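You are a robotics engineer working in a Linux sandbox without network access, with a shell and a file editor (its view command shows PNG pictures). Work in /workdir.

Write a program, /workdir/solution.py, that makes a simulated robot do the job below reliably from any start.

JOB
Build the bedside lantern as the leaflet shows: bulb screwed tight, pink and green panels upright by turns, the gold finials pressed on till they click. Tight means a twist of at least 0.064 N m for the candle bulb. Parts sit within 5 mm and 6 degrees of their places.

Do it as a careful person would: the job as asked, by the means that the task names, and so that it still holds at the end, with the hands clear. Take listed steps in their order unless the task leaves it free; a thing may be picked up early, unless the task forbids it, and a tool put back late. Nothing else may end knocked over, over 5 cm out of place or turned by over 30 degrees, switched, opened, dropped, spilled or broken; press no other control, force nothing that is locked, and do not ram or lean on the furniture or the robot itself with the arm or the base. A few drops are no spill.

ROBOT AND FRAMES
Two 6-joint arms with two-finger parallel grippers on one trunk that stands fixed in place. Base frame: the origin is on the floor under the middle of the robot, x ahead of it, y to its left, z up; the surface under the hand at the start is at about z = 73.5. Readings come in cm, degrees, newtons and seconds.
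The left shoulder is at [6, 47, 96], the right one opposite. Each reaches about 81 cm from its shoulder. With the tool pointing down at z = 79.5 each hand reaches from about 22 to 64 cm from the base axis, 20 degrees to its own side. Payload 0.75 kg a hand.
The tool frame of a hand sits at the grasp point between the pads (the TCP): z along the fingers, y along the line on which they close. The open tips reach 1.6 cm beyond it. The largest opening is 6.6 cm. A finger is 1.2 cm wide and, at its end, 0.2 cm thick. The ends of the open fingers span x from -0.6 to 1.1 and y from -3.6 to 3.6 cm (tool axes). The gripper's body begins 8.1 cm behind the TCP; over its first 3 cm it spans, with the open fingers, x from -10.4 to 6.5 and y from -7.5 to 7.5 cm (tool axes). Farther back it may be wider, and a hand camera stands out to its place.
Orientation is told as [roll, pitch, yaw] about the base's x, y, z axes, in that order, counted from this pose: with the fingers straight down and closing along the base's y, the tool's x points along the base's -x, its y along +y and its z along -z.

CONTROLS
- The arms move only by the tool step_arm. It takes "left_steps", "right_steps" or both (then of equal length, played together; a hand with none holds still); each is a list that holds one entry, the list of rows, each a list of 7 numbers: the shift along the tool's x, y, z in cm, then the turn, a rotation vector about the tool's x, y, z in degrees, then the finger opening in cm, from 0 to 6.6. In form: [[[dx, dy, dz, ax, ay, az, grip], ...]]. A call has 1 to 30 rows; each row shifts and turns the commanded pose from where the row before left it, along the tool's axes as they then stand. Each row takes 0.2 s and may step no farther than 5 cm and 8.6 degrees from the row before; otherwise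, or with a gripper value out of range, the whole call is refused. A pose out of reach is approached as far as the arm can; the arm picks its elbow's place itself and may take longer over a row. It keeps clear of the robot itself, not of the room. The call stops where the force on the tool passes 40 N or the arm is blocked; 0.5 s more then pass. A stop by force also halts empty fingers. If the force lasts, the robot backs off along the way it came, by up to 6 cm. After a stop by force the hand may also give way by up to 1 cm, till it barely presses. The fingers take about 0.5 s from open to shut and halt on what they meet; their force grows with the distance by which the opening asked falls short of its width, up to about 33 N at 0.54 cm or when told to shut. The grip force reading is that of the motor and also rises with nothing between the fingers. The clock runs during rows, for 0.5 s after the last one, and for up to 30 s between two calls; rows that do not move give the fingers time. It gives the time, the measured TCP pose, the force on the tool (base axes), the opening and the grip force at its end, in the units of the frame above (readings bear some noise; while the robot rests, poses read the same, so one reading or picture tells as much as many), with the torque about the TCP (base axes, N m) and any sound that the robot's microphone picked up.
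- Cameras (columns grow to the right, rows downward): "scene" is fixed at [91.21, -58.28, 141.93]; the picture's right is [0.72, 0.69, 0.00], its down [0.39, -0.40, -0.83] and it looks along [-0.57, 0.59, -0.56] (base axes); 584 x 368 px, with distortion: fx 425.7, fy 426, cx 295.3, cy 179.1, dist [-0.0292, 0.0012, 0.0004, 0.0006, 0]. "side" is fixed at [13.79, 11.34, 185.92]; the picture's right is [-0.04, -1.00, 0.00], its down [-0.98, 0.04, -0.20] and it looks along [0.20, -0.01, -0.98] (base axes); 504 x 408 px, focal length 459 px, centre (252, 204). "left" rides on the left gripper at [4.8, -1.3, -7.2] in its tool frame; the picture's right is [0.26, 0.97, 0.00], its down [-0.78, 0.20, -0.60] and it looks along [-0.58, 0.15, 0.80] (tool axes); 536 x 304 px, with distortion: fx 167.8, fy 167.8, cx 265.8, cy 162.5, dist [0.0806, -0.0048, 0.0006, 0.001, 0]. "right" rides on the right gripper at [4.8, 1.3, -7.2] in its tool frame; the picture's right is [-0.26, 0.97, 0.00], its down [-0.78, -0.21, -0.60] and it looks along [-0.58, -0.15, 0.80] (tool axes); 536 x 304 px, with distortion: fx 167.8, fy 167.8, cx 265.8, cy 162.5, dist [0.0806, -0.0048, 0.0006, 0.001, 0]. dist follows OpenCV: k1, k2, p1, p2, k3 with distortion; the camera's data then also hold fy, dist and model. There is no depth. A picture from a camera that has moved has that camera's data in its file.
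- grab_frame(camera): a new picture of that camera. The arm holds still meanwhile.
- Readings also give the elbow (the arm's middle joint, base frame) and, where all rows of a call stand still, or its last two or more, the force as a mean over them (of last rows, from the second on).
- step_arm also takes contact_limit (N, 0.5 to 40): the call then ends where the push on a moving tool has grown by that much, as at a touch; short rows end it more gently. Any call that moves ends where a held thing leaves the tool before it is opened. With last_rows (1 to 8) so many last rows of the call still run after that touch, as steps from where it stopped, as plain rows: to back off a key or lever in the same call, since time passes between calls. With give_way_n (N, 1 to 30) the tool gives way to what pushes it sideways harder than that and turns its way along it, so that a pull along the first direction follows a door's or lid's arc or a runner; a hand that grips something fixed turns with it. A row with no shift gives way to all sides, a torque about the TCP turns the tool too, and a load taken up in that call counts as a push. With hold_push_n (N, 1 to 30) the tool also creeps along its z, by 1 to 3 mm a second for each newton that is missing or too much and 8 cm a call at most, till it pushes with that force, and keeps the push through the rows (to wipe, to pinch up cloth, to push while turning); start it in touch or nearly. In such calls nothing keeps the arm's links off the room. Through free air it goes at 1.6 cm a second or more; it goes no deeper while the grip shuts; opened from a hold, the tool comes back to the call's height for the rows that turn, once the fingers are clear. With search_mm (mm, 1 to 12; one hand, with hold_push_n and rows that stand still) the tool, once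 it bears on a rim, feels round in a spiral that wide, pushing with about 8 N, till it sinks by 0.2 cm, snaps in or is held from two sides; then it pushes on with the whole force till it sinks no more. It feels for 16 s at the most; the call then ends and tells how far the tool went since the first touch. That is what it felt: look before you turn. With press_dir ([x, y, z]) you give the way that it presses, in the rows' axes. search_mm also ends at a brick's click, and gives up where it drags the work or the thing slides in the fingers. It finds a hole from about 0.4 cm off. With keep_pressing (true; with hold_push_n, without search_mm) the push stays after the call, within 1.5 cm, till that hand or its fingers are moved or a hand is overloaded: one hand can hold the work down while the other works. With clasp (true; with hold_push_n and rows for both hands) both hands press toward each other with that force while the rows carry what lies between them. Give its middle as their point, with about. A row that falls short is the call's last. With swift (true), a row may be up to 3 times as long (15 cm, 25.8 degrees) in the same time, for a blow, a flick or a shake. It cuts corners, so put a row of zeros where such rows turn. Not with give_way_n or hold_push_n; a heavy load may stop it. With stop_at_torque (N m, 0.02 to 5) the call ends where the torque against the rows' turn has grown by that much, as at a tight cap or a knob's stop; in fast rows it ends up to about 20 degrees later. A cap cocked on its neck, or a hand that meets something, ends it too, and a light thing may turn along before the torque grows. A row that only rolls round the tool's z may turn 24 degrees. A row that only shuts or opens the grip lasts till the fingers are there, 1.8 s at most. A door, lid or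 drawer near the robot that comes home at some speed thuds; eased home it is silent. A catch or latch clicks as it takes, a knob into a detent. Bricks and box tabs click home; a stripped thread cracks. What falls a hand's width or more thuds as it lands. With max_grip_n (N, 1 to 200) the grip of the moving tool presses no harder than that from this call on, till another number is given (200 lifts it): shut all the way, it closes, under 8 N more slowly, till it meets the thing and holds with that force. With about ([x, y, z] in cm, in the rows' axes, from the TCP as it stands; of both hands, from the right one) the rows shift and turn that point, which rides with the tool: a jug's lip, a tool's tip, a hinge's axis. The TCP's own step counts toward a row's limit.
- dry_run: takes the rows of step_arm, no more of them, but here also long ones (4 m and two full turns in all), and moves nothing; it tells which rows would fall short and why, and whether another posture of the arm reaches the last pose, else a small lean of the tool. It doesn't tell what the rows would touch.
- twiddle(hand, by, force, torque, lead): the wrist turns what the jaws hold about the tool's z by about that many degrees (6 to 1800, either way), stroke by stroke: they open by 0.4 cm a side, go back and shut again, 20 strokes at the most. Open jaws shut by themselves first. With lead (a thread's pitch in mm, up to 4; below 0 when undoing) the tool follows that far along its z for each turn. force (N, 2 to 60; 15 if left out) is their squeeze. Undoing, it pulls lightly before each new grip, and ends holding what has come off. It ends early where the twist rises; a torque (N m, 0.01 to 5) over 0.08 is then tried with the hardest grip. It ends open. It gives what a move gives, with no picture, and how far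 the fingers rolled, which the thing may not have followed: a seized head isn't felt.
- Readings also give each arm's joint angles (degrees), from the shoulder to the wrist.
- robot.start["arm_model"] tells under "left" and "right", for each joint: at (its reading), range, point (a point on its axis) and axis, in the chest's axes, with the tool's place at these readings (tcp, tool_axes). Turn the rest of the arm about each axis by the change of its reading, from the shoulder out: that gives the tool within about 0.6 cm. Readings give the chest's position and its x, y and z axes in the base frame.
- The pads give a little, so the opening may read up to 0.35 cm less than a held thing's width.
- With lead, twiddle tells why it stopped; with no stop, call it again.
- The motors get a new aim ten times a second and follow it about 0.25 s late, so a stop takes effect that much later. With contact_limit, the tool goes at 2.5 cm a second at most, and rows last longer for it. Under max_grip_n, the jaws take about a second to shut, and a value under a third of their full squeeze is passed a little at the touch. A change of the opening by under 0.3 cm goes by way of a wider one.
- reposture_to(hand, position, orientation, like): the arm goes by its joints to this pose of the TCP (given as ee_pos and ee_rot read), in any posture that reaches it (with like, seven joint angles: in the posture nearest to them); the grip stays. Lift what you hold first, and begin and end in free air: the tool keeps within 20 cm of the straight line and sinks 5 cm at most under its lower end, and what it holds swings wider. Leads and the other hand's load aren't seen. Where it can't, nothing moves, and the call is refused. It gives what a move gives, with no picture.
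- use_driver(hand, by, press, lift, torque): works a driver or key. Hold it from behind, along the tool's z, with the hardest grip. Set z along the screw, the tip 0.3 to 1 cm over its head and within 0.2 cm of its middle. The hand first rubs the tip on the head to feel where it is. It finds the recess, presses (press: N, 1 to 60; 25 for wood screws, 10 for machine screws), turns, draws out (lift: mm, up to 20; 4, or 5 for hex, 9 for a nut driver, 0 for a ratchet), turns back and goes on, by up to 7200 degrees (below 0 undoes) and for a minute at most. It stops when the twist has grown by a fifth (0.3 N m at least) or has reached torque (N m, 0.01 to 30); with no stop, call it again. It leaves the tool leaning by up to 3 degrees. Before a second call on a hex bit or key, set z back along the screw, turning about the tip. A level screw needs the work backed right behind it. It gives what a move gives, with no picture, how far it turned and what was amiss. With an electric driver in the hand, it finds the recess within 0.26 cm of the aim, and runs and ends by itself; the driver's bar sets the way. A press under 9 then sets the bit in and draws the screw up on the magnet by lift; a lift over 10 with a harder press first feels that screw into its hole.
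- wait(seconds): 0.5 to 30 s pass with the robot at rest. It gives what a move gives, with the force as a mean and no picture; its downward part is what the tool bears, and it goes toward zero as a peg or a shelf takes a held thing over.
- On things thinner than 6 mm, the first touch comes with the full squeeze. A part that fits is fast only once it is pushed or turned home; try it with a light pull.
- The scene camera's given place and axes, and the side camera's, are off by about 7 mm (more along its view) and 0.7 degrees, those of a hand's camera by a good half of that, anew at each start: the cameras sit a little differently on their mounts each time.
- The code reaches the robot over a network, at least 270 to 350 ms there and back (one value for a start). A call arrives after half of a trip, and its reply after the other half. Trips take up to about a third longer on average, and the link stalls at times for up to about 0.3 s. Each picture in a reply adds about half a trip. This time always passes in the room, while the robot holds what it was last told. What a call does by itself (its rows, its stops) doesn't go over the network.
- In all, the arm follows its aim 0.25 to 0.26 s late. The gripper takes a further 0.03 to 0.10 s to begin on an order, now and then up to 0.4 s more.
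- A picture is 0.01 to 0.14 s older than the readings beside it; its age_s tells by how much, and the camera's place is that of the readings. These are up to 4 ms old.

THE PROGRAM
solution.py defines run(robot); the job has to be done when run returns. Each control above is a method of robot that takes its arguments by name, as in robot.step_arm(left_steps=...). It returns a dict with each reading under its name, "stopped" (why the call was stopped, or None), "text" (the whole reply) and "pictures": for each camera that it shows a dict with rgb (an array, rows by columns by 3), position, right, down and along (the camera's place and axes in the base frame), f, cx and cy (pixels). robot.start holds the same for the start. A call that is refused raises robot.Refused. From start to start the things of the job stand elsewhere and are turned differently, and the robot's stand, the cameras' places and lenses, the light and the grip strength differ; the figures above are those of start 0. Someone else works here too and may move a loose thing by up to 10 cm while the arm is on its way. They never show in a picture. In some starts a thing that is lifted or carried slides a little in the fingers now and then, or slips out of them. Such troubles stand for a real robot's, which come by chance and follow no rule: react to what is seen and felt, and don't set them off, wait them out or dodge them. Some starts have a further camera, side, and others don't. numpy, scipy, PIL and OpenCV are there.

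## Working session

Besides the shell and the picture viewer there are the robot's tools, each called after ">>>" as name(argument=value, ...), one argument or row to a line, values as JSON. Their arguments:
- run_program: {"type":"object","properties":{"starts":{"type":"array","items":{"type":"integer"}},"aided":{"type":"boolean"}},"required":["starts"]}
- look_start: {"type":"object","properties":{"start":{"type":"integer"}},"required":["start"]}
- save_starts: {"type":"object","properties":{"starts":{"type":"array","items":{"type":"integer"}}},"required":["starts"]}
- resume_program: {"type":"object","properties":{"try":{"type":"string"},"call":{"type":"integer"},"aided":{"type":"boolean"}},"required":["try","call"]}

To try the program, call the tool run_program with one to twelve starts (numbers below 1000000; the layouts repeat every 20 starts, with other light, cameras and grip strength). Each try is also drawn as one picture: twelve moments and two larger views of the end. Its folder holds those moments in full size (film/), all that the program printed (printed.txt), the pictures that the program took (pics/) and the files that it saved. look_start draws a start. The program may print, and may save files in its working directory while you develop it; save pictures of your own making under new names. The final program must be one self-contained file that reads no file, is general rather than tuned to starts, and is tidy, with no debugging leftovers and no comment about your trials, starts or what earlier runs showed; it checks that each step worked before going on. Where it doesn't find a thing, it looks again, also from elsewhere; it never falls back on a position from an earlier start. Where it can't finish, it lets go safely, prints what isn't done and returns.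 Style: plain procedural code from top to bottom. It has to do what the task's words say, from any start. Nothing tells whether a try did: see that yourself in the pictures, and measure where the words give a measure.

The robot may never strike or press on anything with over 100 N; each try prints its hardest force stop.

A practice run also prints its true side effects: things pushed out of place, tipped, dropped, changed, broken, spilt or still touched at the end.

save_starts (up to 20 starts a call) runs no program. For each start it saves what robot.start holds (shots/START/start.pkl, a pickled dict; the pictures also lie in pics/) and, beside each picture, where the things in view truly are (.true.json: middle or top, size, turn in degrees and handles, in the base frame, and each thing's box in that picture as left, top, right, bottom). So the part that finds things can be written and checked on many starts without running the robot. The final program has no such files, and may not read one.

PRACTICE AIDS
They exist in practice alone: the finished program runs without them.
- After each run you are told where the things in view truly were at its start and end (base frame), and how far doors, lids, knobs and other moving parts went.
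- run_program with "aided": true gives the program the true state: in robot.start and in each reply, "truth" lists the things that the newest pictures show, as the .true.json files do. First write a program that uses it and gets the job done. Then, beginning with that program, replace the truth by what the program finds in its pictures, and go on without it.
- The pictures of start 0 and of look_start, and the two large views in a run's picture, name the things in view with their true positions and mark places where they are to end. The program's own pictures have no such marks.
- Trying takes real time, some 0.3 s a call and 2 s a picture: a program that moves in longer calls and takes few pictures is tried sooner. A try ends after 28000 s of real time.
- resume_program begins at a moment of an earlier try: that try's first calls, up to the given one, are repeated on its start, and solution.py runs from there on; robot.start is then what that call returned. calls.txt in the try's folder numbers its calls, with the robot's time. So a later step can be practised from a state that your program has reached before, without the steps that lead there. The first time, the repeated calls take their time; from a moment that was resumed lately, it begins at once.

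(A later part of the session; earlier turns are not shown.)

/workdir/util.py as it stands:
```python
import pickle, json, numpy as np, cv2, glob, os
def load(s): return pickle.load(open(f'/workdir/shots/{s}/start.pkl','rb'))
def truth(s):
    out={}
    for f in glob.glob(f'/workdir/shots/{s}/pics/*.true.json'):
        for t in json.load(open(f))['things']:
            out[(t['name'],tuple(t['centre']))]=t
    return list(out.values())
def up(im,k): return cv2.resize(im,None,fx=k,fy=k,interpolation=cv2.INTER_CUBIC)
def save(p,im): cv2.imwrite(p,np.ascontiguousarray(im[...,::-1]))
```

View /workdir/v/s0_scene.png

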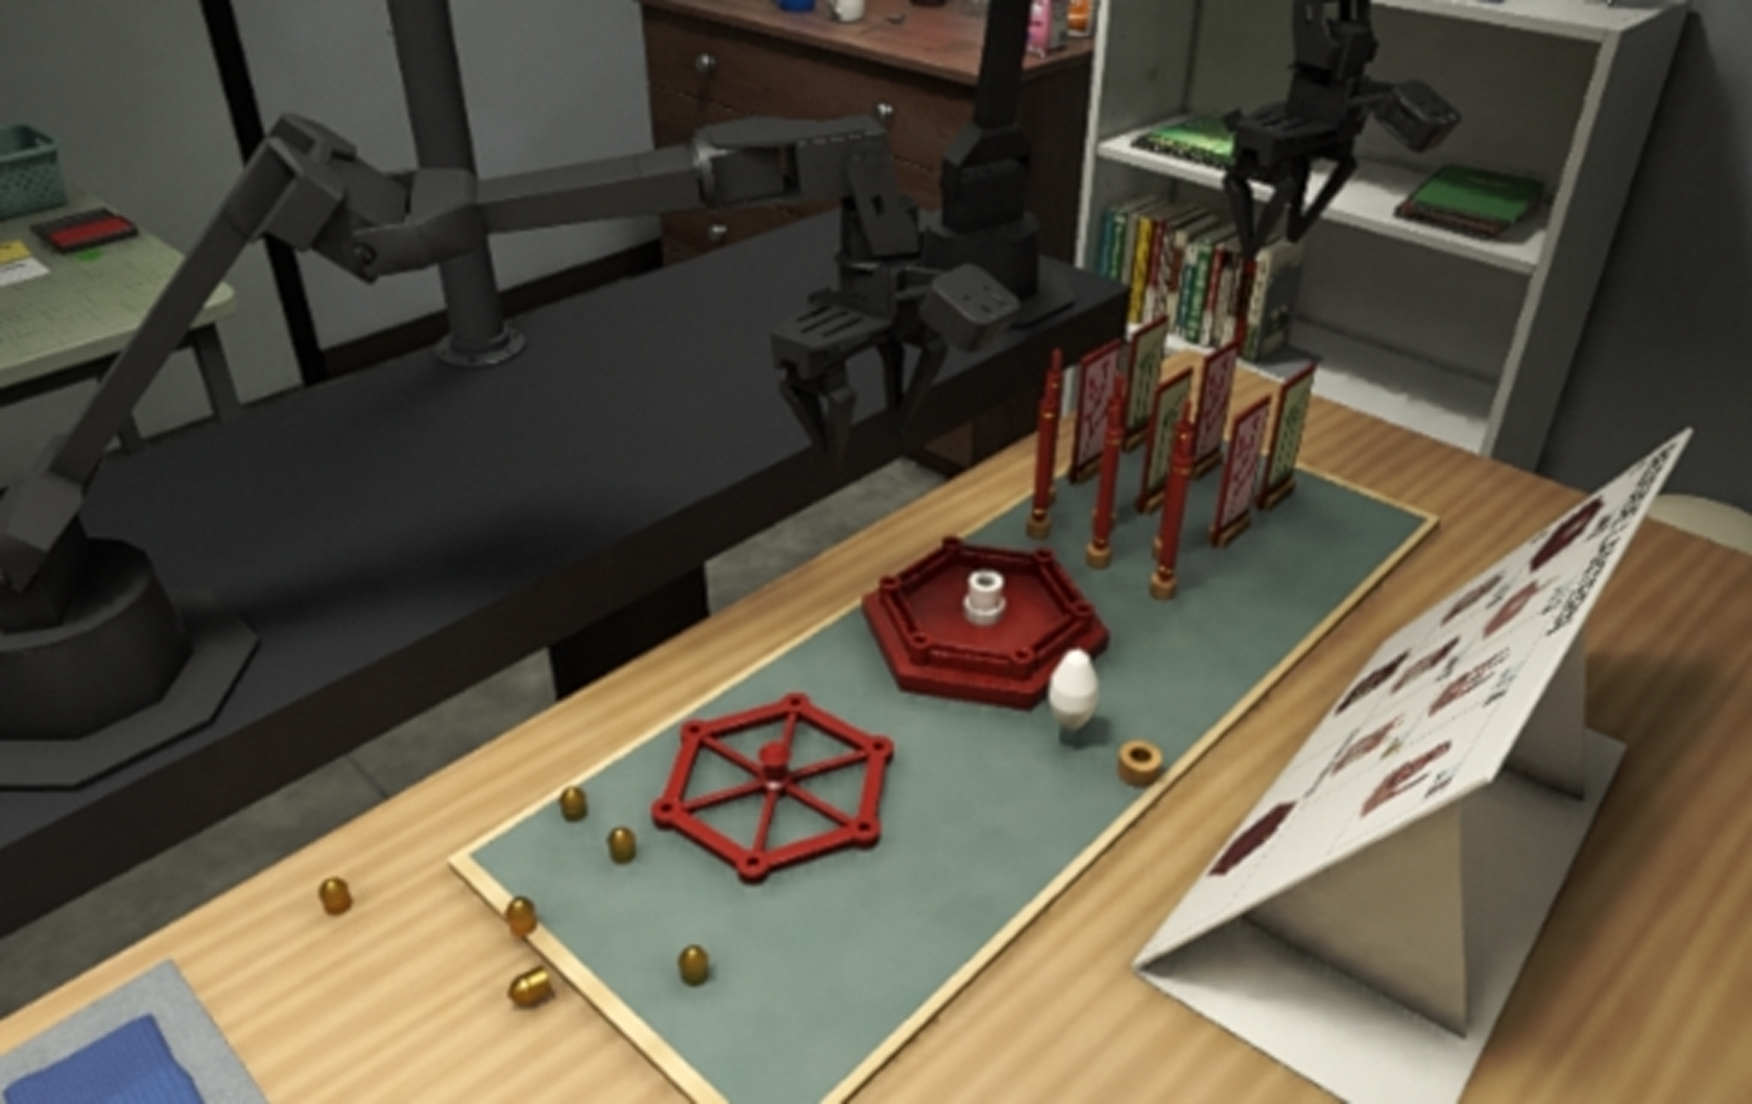

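View /workdir/v/s0_side.png

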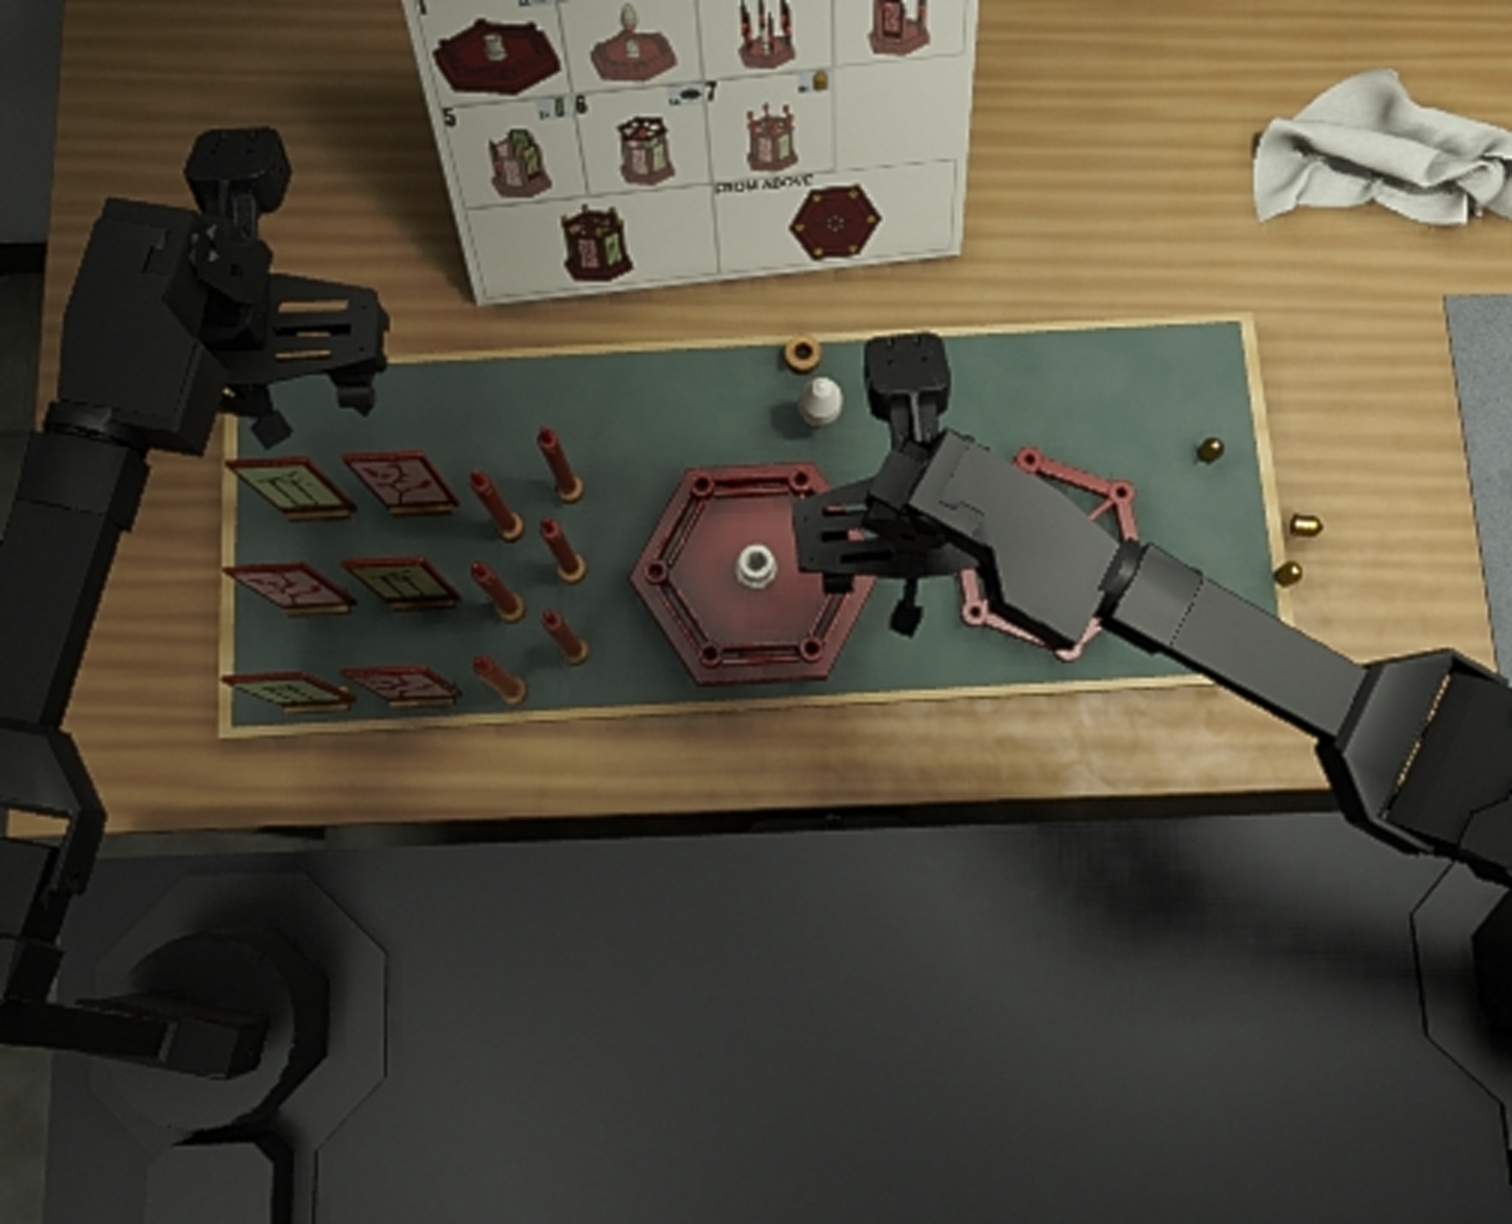

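View /workdir/v/s0_right.png

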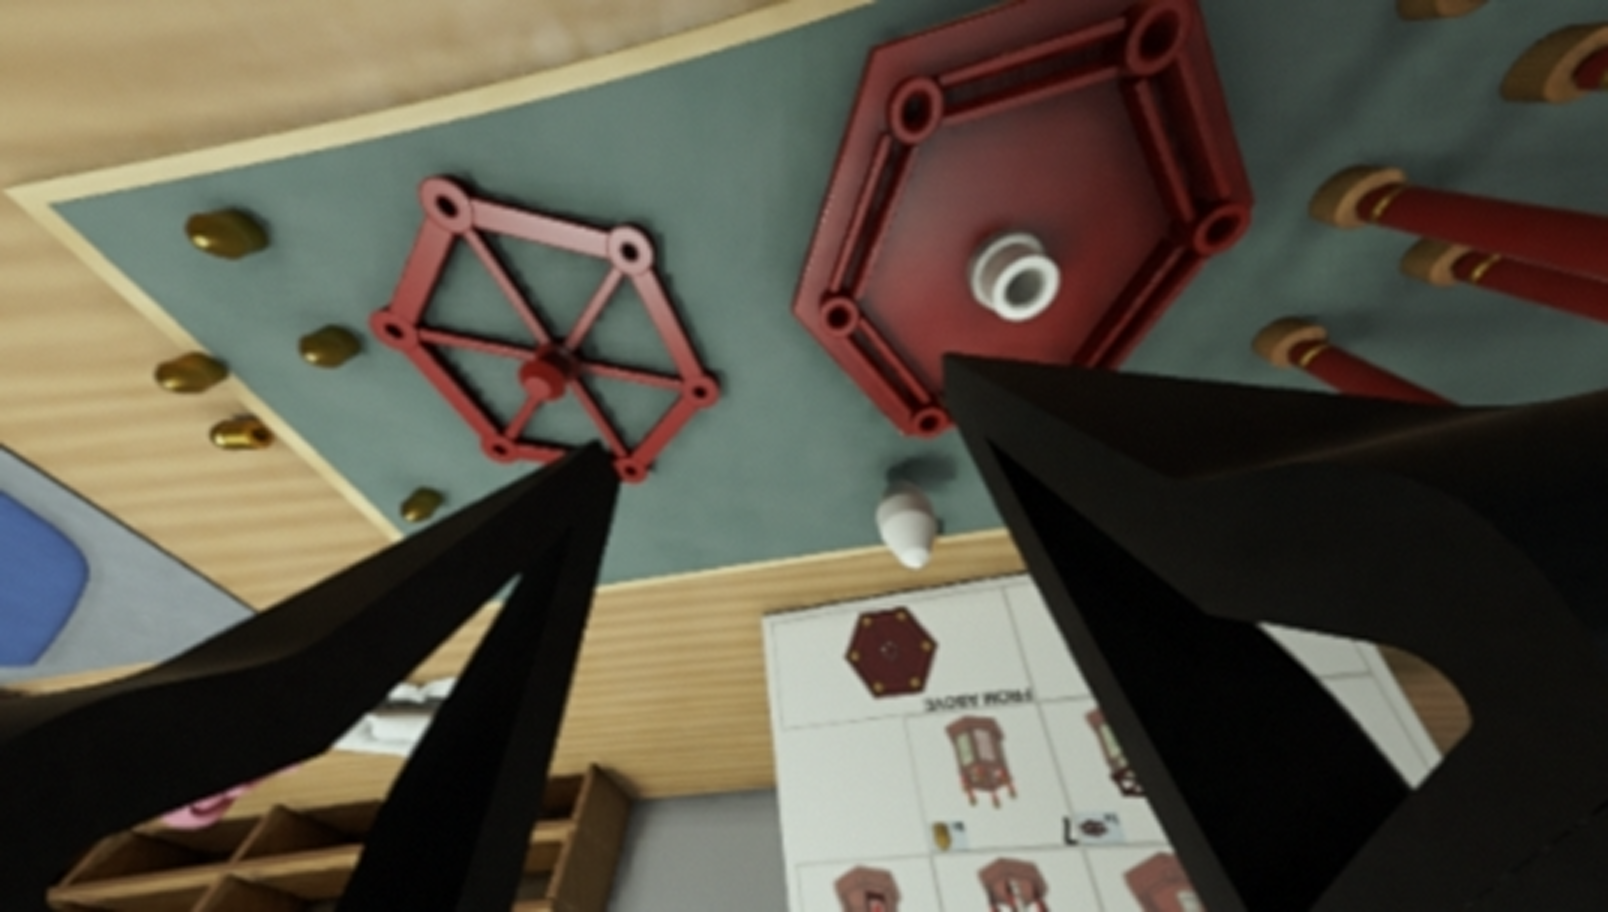

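```bash
cd /workdir; python3 -c "
from util import *
for g in range(5):
    ims=[]
    for s in range(4*g,4*g+4):
        d=load(s); im=d['pictures']['side']['rgb']; im=cv2.resize(im,(1008,816),interpolation=cv2.INTER_CUBIC); cv2.putText(im,str(s),(10,40),0,1.3,(255,255,0),2); ims.append(im)
    save(f'v/side{g}.png',np.vstack([np.hstack(ims[:2]),np.hstack(ims[2:])]))
    ims=[]
    for s in range(4*g,4*g+4):
        d=load(s); im=d['pictures']['scene']['rgb']; print(s,im.shape,d['pictures']['scene']['f'],d['pictures']['side']['rgb'].shape,d['pictures']['side']['position'],d['pictures']['side']['f'],d['pictures']['left']['rgb'].shape,d['pictures']['left']['f'],d['pictures']['right']['f'],d['pictures']['right']['cx'],d['pictures']['right']['cy']); im=cv2.resize(im,(1000,630),interpolation=cv2.INTER_CUBIC); cv2.putText(im,str(s),(10,40),0,1.3,(255,255,0),2); ims.append(im)
    save(f'v/scene{g}.png',np.vstack([np.hstack(ims[:2]),np.hstack(ims[2:])]))
for s in range(20):
    print(s,[ (t['name'],t['centre'],t['tilt']) for t in truth(s) if t['name'] not in ('lantern post','bamboo panel','plum blossom panel','lantern base','lantern crown')], len(truth(s)))
"
```

```text
0 (368, 584, 3) 425.7 (408, 504, 3) [ 13.79  11.34 185.92] 458.8 (304, 536, 3) 167.8 167.8 265.8 162.5
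1 (368, 584, 3) 482.3 (408, 504, 3) [ 48.6    1.63 228.04] 560.5 (304, 536, 3) 167.8 167.8 265.8 162.5
2 (368, 584, 3) 488.9 (408, 504, 3) [ 68.96   8.05 182.97] 477.7 (304, 536, 3) 167.8 167.8 265.8 162.5
3 (368, 584, 3) 347.2 (408, 504, 3) [ -0.94   9.74 184.25] 472.5 (304, 536, 3) 167.8 167.8 265.8 162.5
4 (368, 584, 3) 488.9 (408, 504, 3) [ 12.03 -30.84 185.31] 372.6 (304, 536, 3) 167.8 167.8 265.8 162.5
5 (368, 584, 3) 488.9 (408, 504, 3) [  5.82 -37.1  212.82] 524.1 (304, 536, 3) 167.8 167.8 265.8 162.5
6 (368, 584, 3) 423.2 (408, 504, 3) [ 15.57 -10.83 187.1 ] 412.6 (304, 536, 3) 167.8 167.8 265.8 162.5
7 (368, 584, 3) 488.9 (408, 504, 3) [ 54.74  -4.12 226.11] 560.5 (304, 536, 3) 167.8 167.8 265.8 162.5
8 (368, 584, 3) 319.6 (408, 504, 3) [ 16.85 -37.26 216.25] 560.5 (304, 536, 3) 167.8 167.8 265.8 162.5
9 (368, 584, 3) 488.9 (408, 504, 3) [  3.65 -24.65 184.74] 420.5 (304, 536, 3) 167.8 167.8 265.8 162.5
10 (368, 584, 3) 462.8 (408, 504, 3) [ -5.78 -18.87 225.04] 475.9 (304, 536, 3) 167.8 167.8 265.8 162.5
11 (368, 584, 3) 365.9 (408, 504, 3) [ -4.08 -21.1  217.77] 560.5 (304, 536, 3) 167.8 167.8 265.8 162.5
12 (368, 584, 3) 488.9 (408, 504, 3) [  6.72   9.23 186.53] 463.1 (304, 536, 3) 167.8 167.8 265.8 162.5
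13 (368, 584, 3) 488.9 (408, 504, 3) [7.2700e+00 1.4000e-01 1.9267e+02] 416.0 (304, 536, 3) 167.8 167.8 265.8 162.5
14 (368, 584, 3) 488.9 (408, 504, 3) [ 12.95 -20.5  182.96] 438.9 (304, 536, 3) 167.8 167.8 265.8 162.5
15 (368, 584, 3) 452.1 (408, 504, 3) [ 10.12 -46.23 215.44] 549.0 (304, 536, 3) 167.8 167.8 265.8 162.5
16 (368, 584, 3) 478.2 (408, 504, 3) [ 13.26 -27.97 183.24] 420.5 (304, 536, 3) 167.8 167.8 265.8 162.5
17 (368, 584, 3) 488.9 (408, 504, 3) [ 6.0000e-02 -1.3600e+00  1.8088e+02] 412.2 (304, 536, 3) 167.8 167.8 265.8 162.5
18 (368, 584, 3) 488.9 (408, 504, 3) [ 12.95 -10.31 191.62] 427.6 (304, 536, 3) 167.8 167.8 265.8 162.5
19 (368, 584, 3) 340.6 (408, 504, 3) [ 15.36   8.9  184.23] 324.9 (304, 536, 3) 167.8 167.8 265.8 162.5
0 [('gold finial', [31.7, -26.3, 75.6], 0), ('gold finial', [37.2, -26.2, 75.6], 0)] 16
1 [('gold finial', [32.8, -31.0, 75.6], 0), ('gold finial', [36.4, -30.3, 75.6], 0)] 16
2 [('gold finial', [31.2, -29.5, 75.6], 0), ('gold finial', [35.0, -30.5, 75.6], 0)] 16
3 [('gold finial', [29.5, -35.5, 75.6], 0), ('gold finial', [35.0, -35.5, 75.6], 0)] 16
4 [('gold finial', [29.5, -35.5, 75.6], 0), ('gold finial', [35.0, -35.5, 75.6], 0)] 16
5 [('gold finial', [29.5, -35.5, 75.6], 0), ('gold finial', [42.6, -34.5, 75.6], 0)] 16
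6 [('gold finial', [31.8, -37.4, 75.6], 0), ('gold finial', [40.2, -35.6, 75.6], 0)] 16
7 [('gold finial', [29.5, -36.1, 75.6], 0), ('gold finial', [35.0, -36.2, 75.6], 0)] 16
8 [('gold finial', [35.9, -39.9, 75.6], 0), ('gold finial', [45.1, -42.3, 75.6], 0)] 16
9 [('gold finial', [26.1, -39.9, 75.6], 0), ('gold finial', [30.2, -40.9, 75.6], 0)] 16
10 [('gold finial', [29.5, -25.5, 75.6], 0), ('gold finial', [38.9, -27.1, 75.6], 0)] 16
11 [('gold finial', [24.5, -35.5, 75.6], 0), ('gold finial', [27.9, -37.7, 75.6], 0)] 16
12 [('gold finial', [30.3, -26.5, 75.6], 0), ('gold finial', [33.0, -30.7, 75.6], 0)] 16
13 [('gold finial', [20.4, -32.4, 75.6], 0), ('gold finial', [27.6, -35.3, 75.6], 0)] 16
14 [('gold finial', [36.8, -31.1, 75.6], 0), ('gold finial', [41.8, -30.5, 75.6], 0)] 16
15 [('gold finial', [29.5, -35.5, 75.6], 0), ('gold finial', [34.4, -37.5, 75.6], 0)] 16
16 [('gold finial', [29.6, -24.0, 75.6], 0), ('gold finial', [34.0, -24.0, 75.6], 0)] 16
17 [('gold finial', [31.9, -29.2, 75.6], 0), ('gold finial', [36.7, -28.5, 75.6], 0)] 16
18 [('gold finial', [29.5, -35.5, 75.6], 0), ('gold finial', [35.0, -35.5, 75.6], 0)] 16
19 [('gold finial', [26.0, -32.7, 75.6], 0), ('gold finial', [31.5, -32.6, 75.6], 0)] 16
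```

View /workdir/v/side0.png

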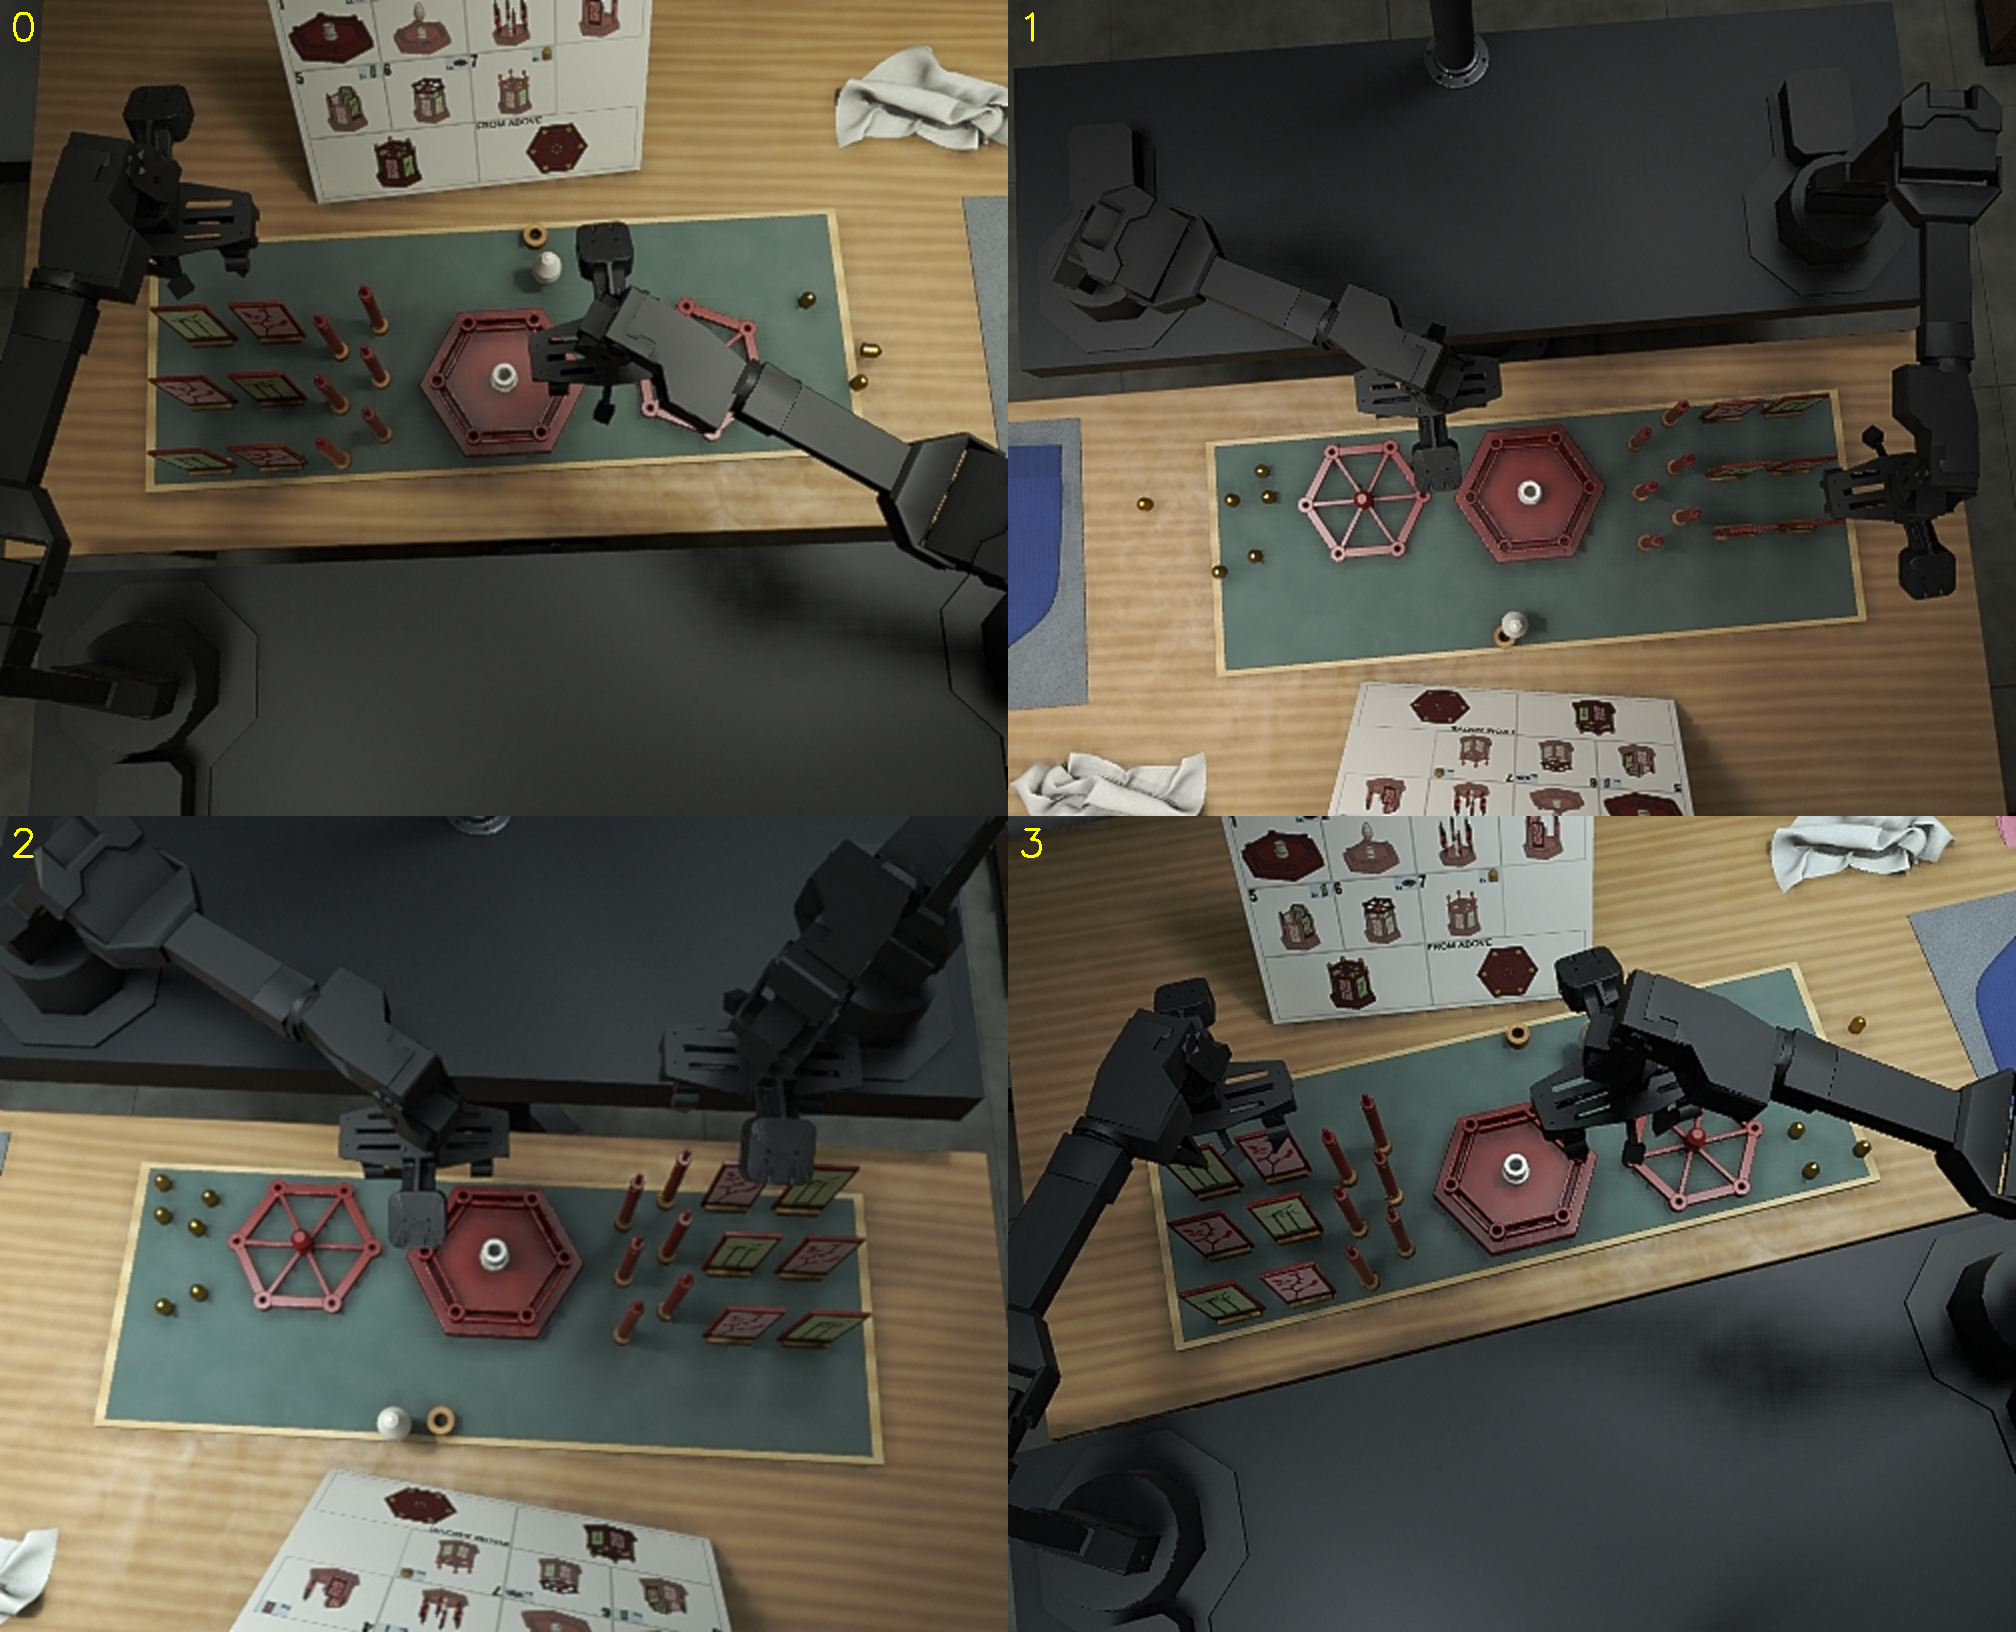

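View /workdir/v/side1.png

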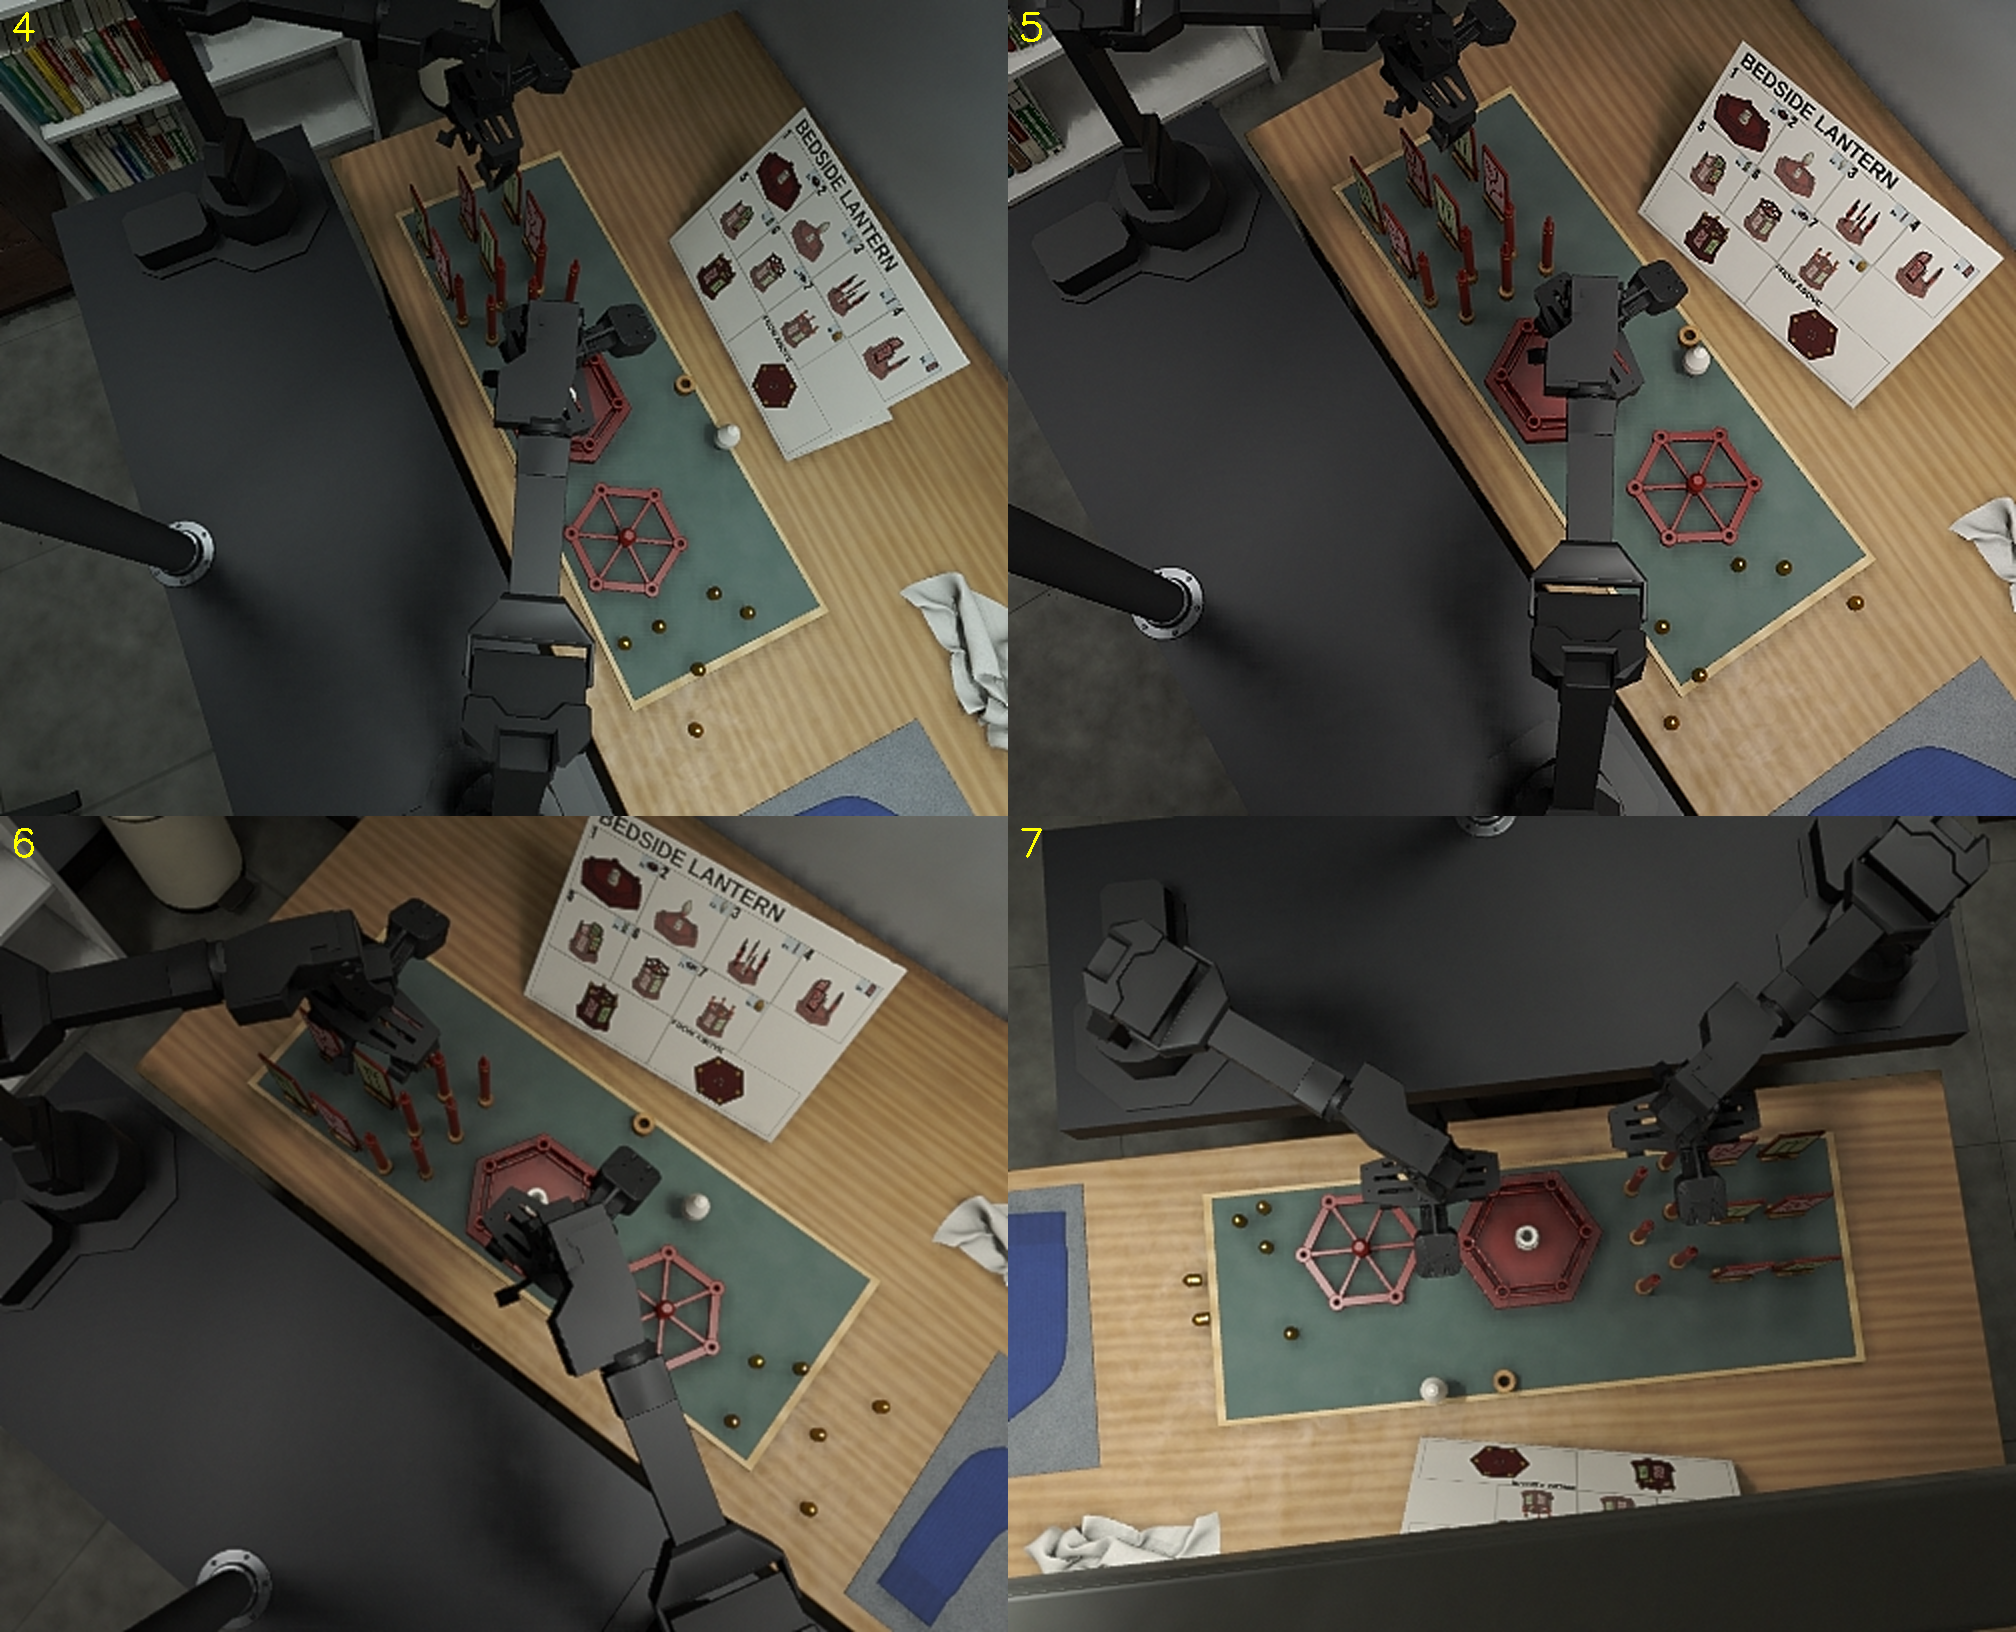

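```bash
cd /workdir; cat >> util.py <<'E'
def proj(cam,P):
    P=np.asarray(P,float); d=P-cam['position']
    x=d@cam['right']; y=d@cam['down']; z=d@cam['along']
    x=x/z;y=y/z
    if cam.get('dist') is not None:
        k1,k2,p1,p2,k3=cam['dist']; r2=x*x+y*y; f=1+k1*r2+k2*r2*r2+k3*r2**3
        x,y=x*f+2*p1*x*y+p2*(r2+2*x*x), y*f+p1*(r2+2*y*y)+2*p2*x*y
    return np.stack([cam['f']*x+cam['cx'],cam.get('fy',cam['f'])*y+cam['cy']],-1)
def ortho(cam,z,x0=15,x1=70,y0=-55,y1=55,k=8):
    xs=np.arange(x1,x0,-1/k); ys=np.arange(y1,y0,-1/k)
    X,Y=np.meshgrid(xs,ys,indexing='ij'); uv=proj(cam,np.stack([X,Y,np.full_like(X,z)],-1)).astype(np.float32)
    return cv2.remap(cam['rgb'],uv[...,0],uv[...,1],cv2.INTER_CUBIC)
E
python3 -c "
from util import *
ims=[]
for s in range(8,20):
    d=load(s); im=ortho(d['pictures']['side'],75,k=6); cv2.putText(im,str(s),(10,40),0,1.3,(255,255,0),2); ims.append(im)
save('v/o.png',np.vstack([np.hstack(ims[i:i+3]) for i in range(0,12,3)]))
ims=[]
for s in range(0,20):
    d=load(s); im=ortho(d['pictures']['scene'],75,k=10,x0=18,x1=58,y0=-58,y1=-18); cv2.putText(im,str(s),(10,40),0,1.3,(255,255,0),2); ims.append(im)
save('v/o2.png',np.vstack([np.hstack(ims[i:i+5]) for i in range(0,20,5)]))
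"
```

```text
(no output)
```

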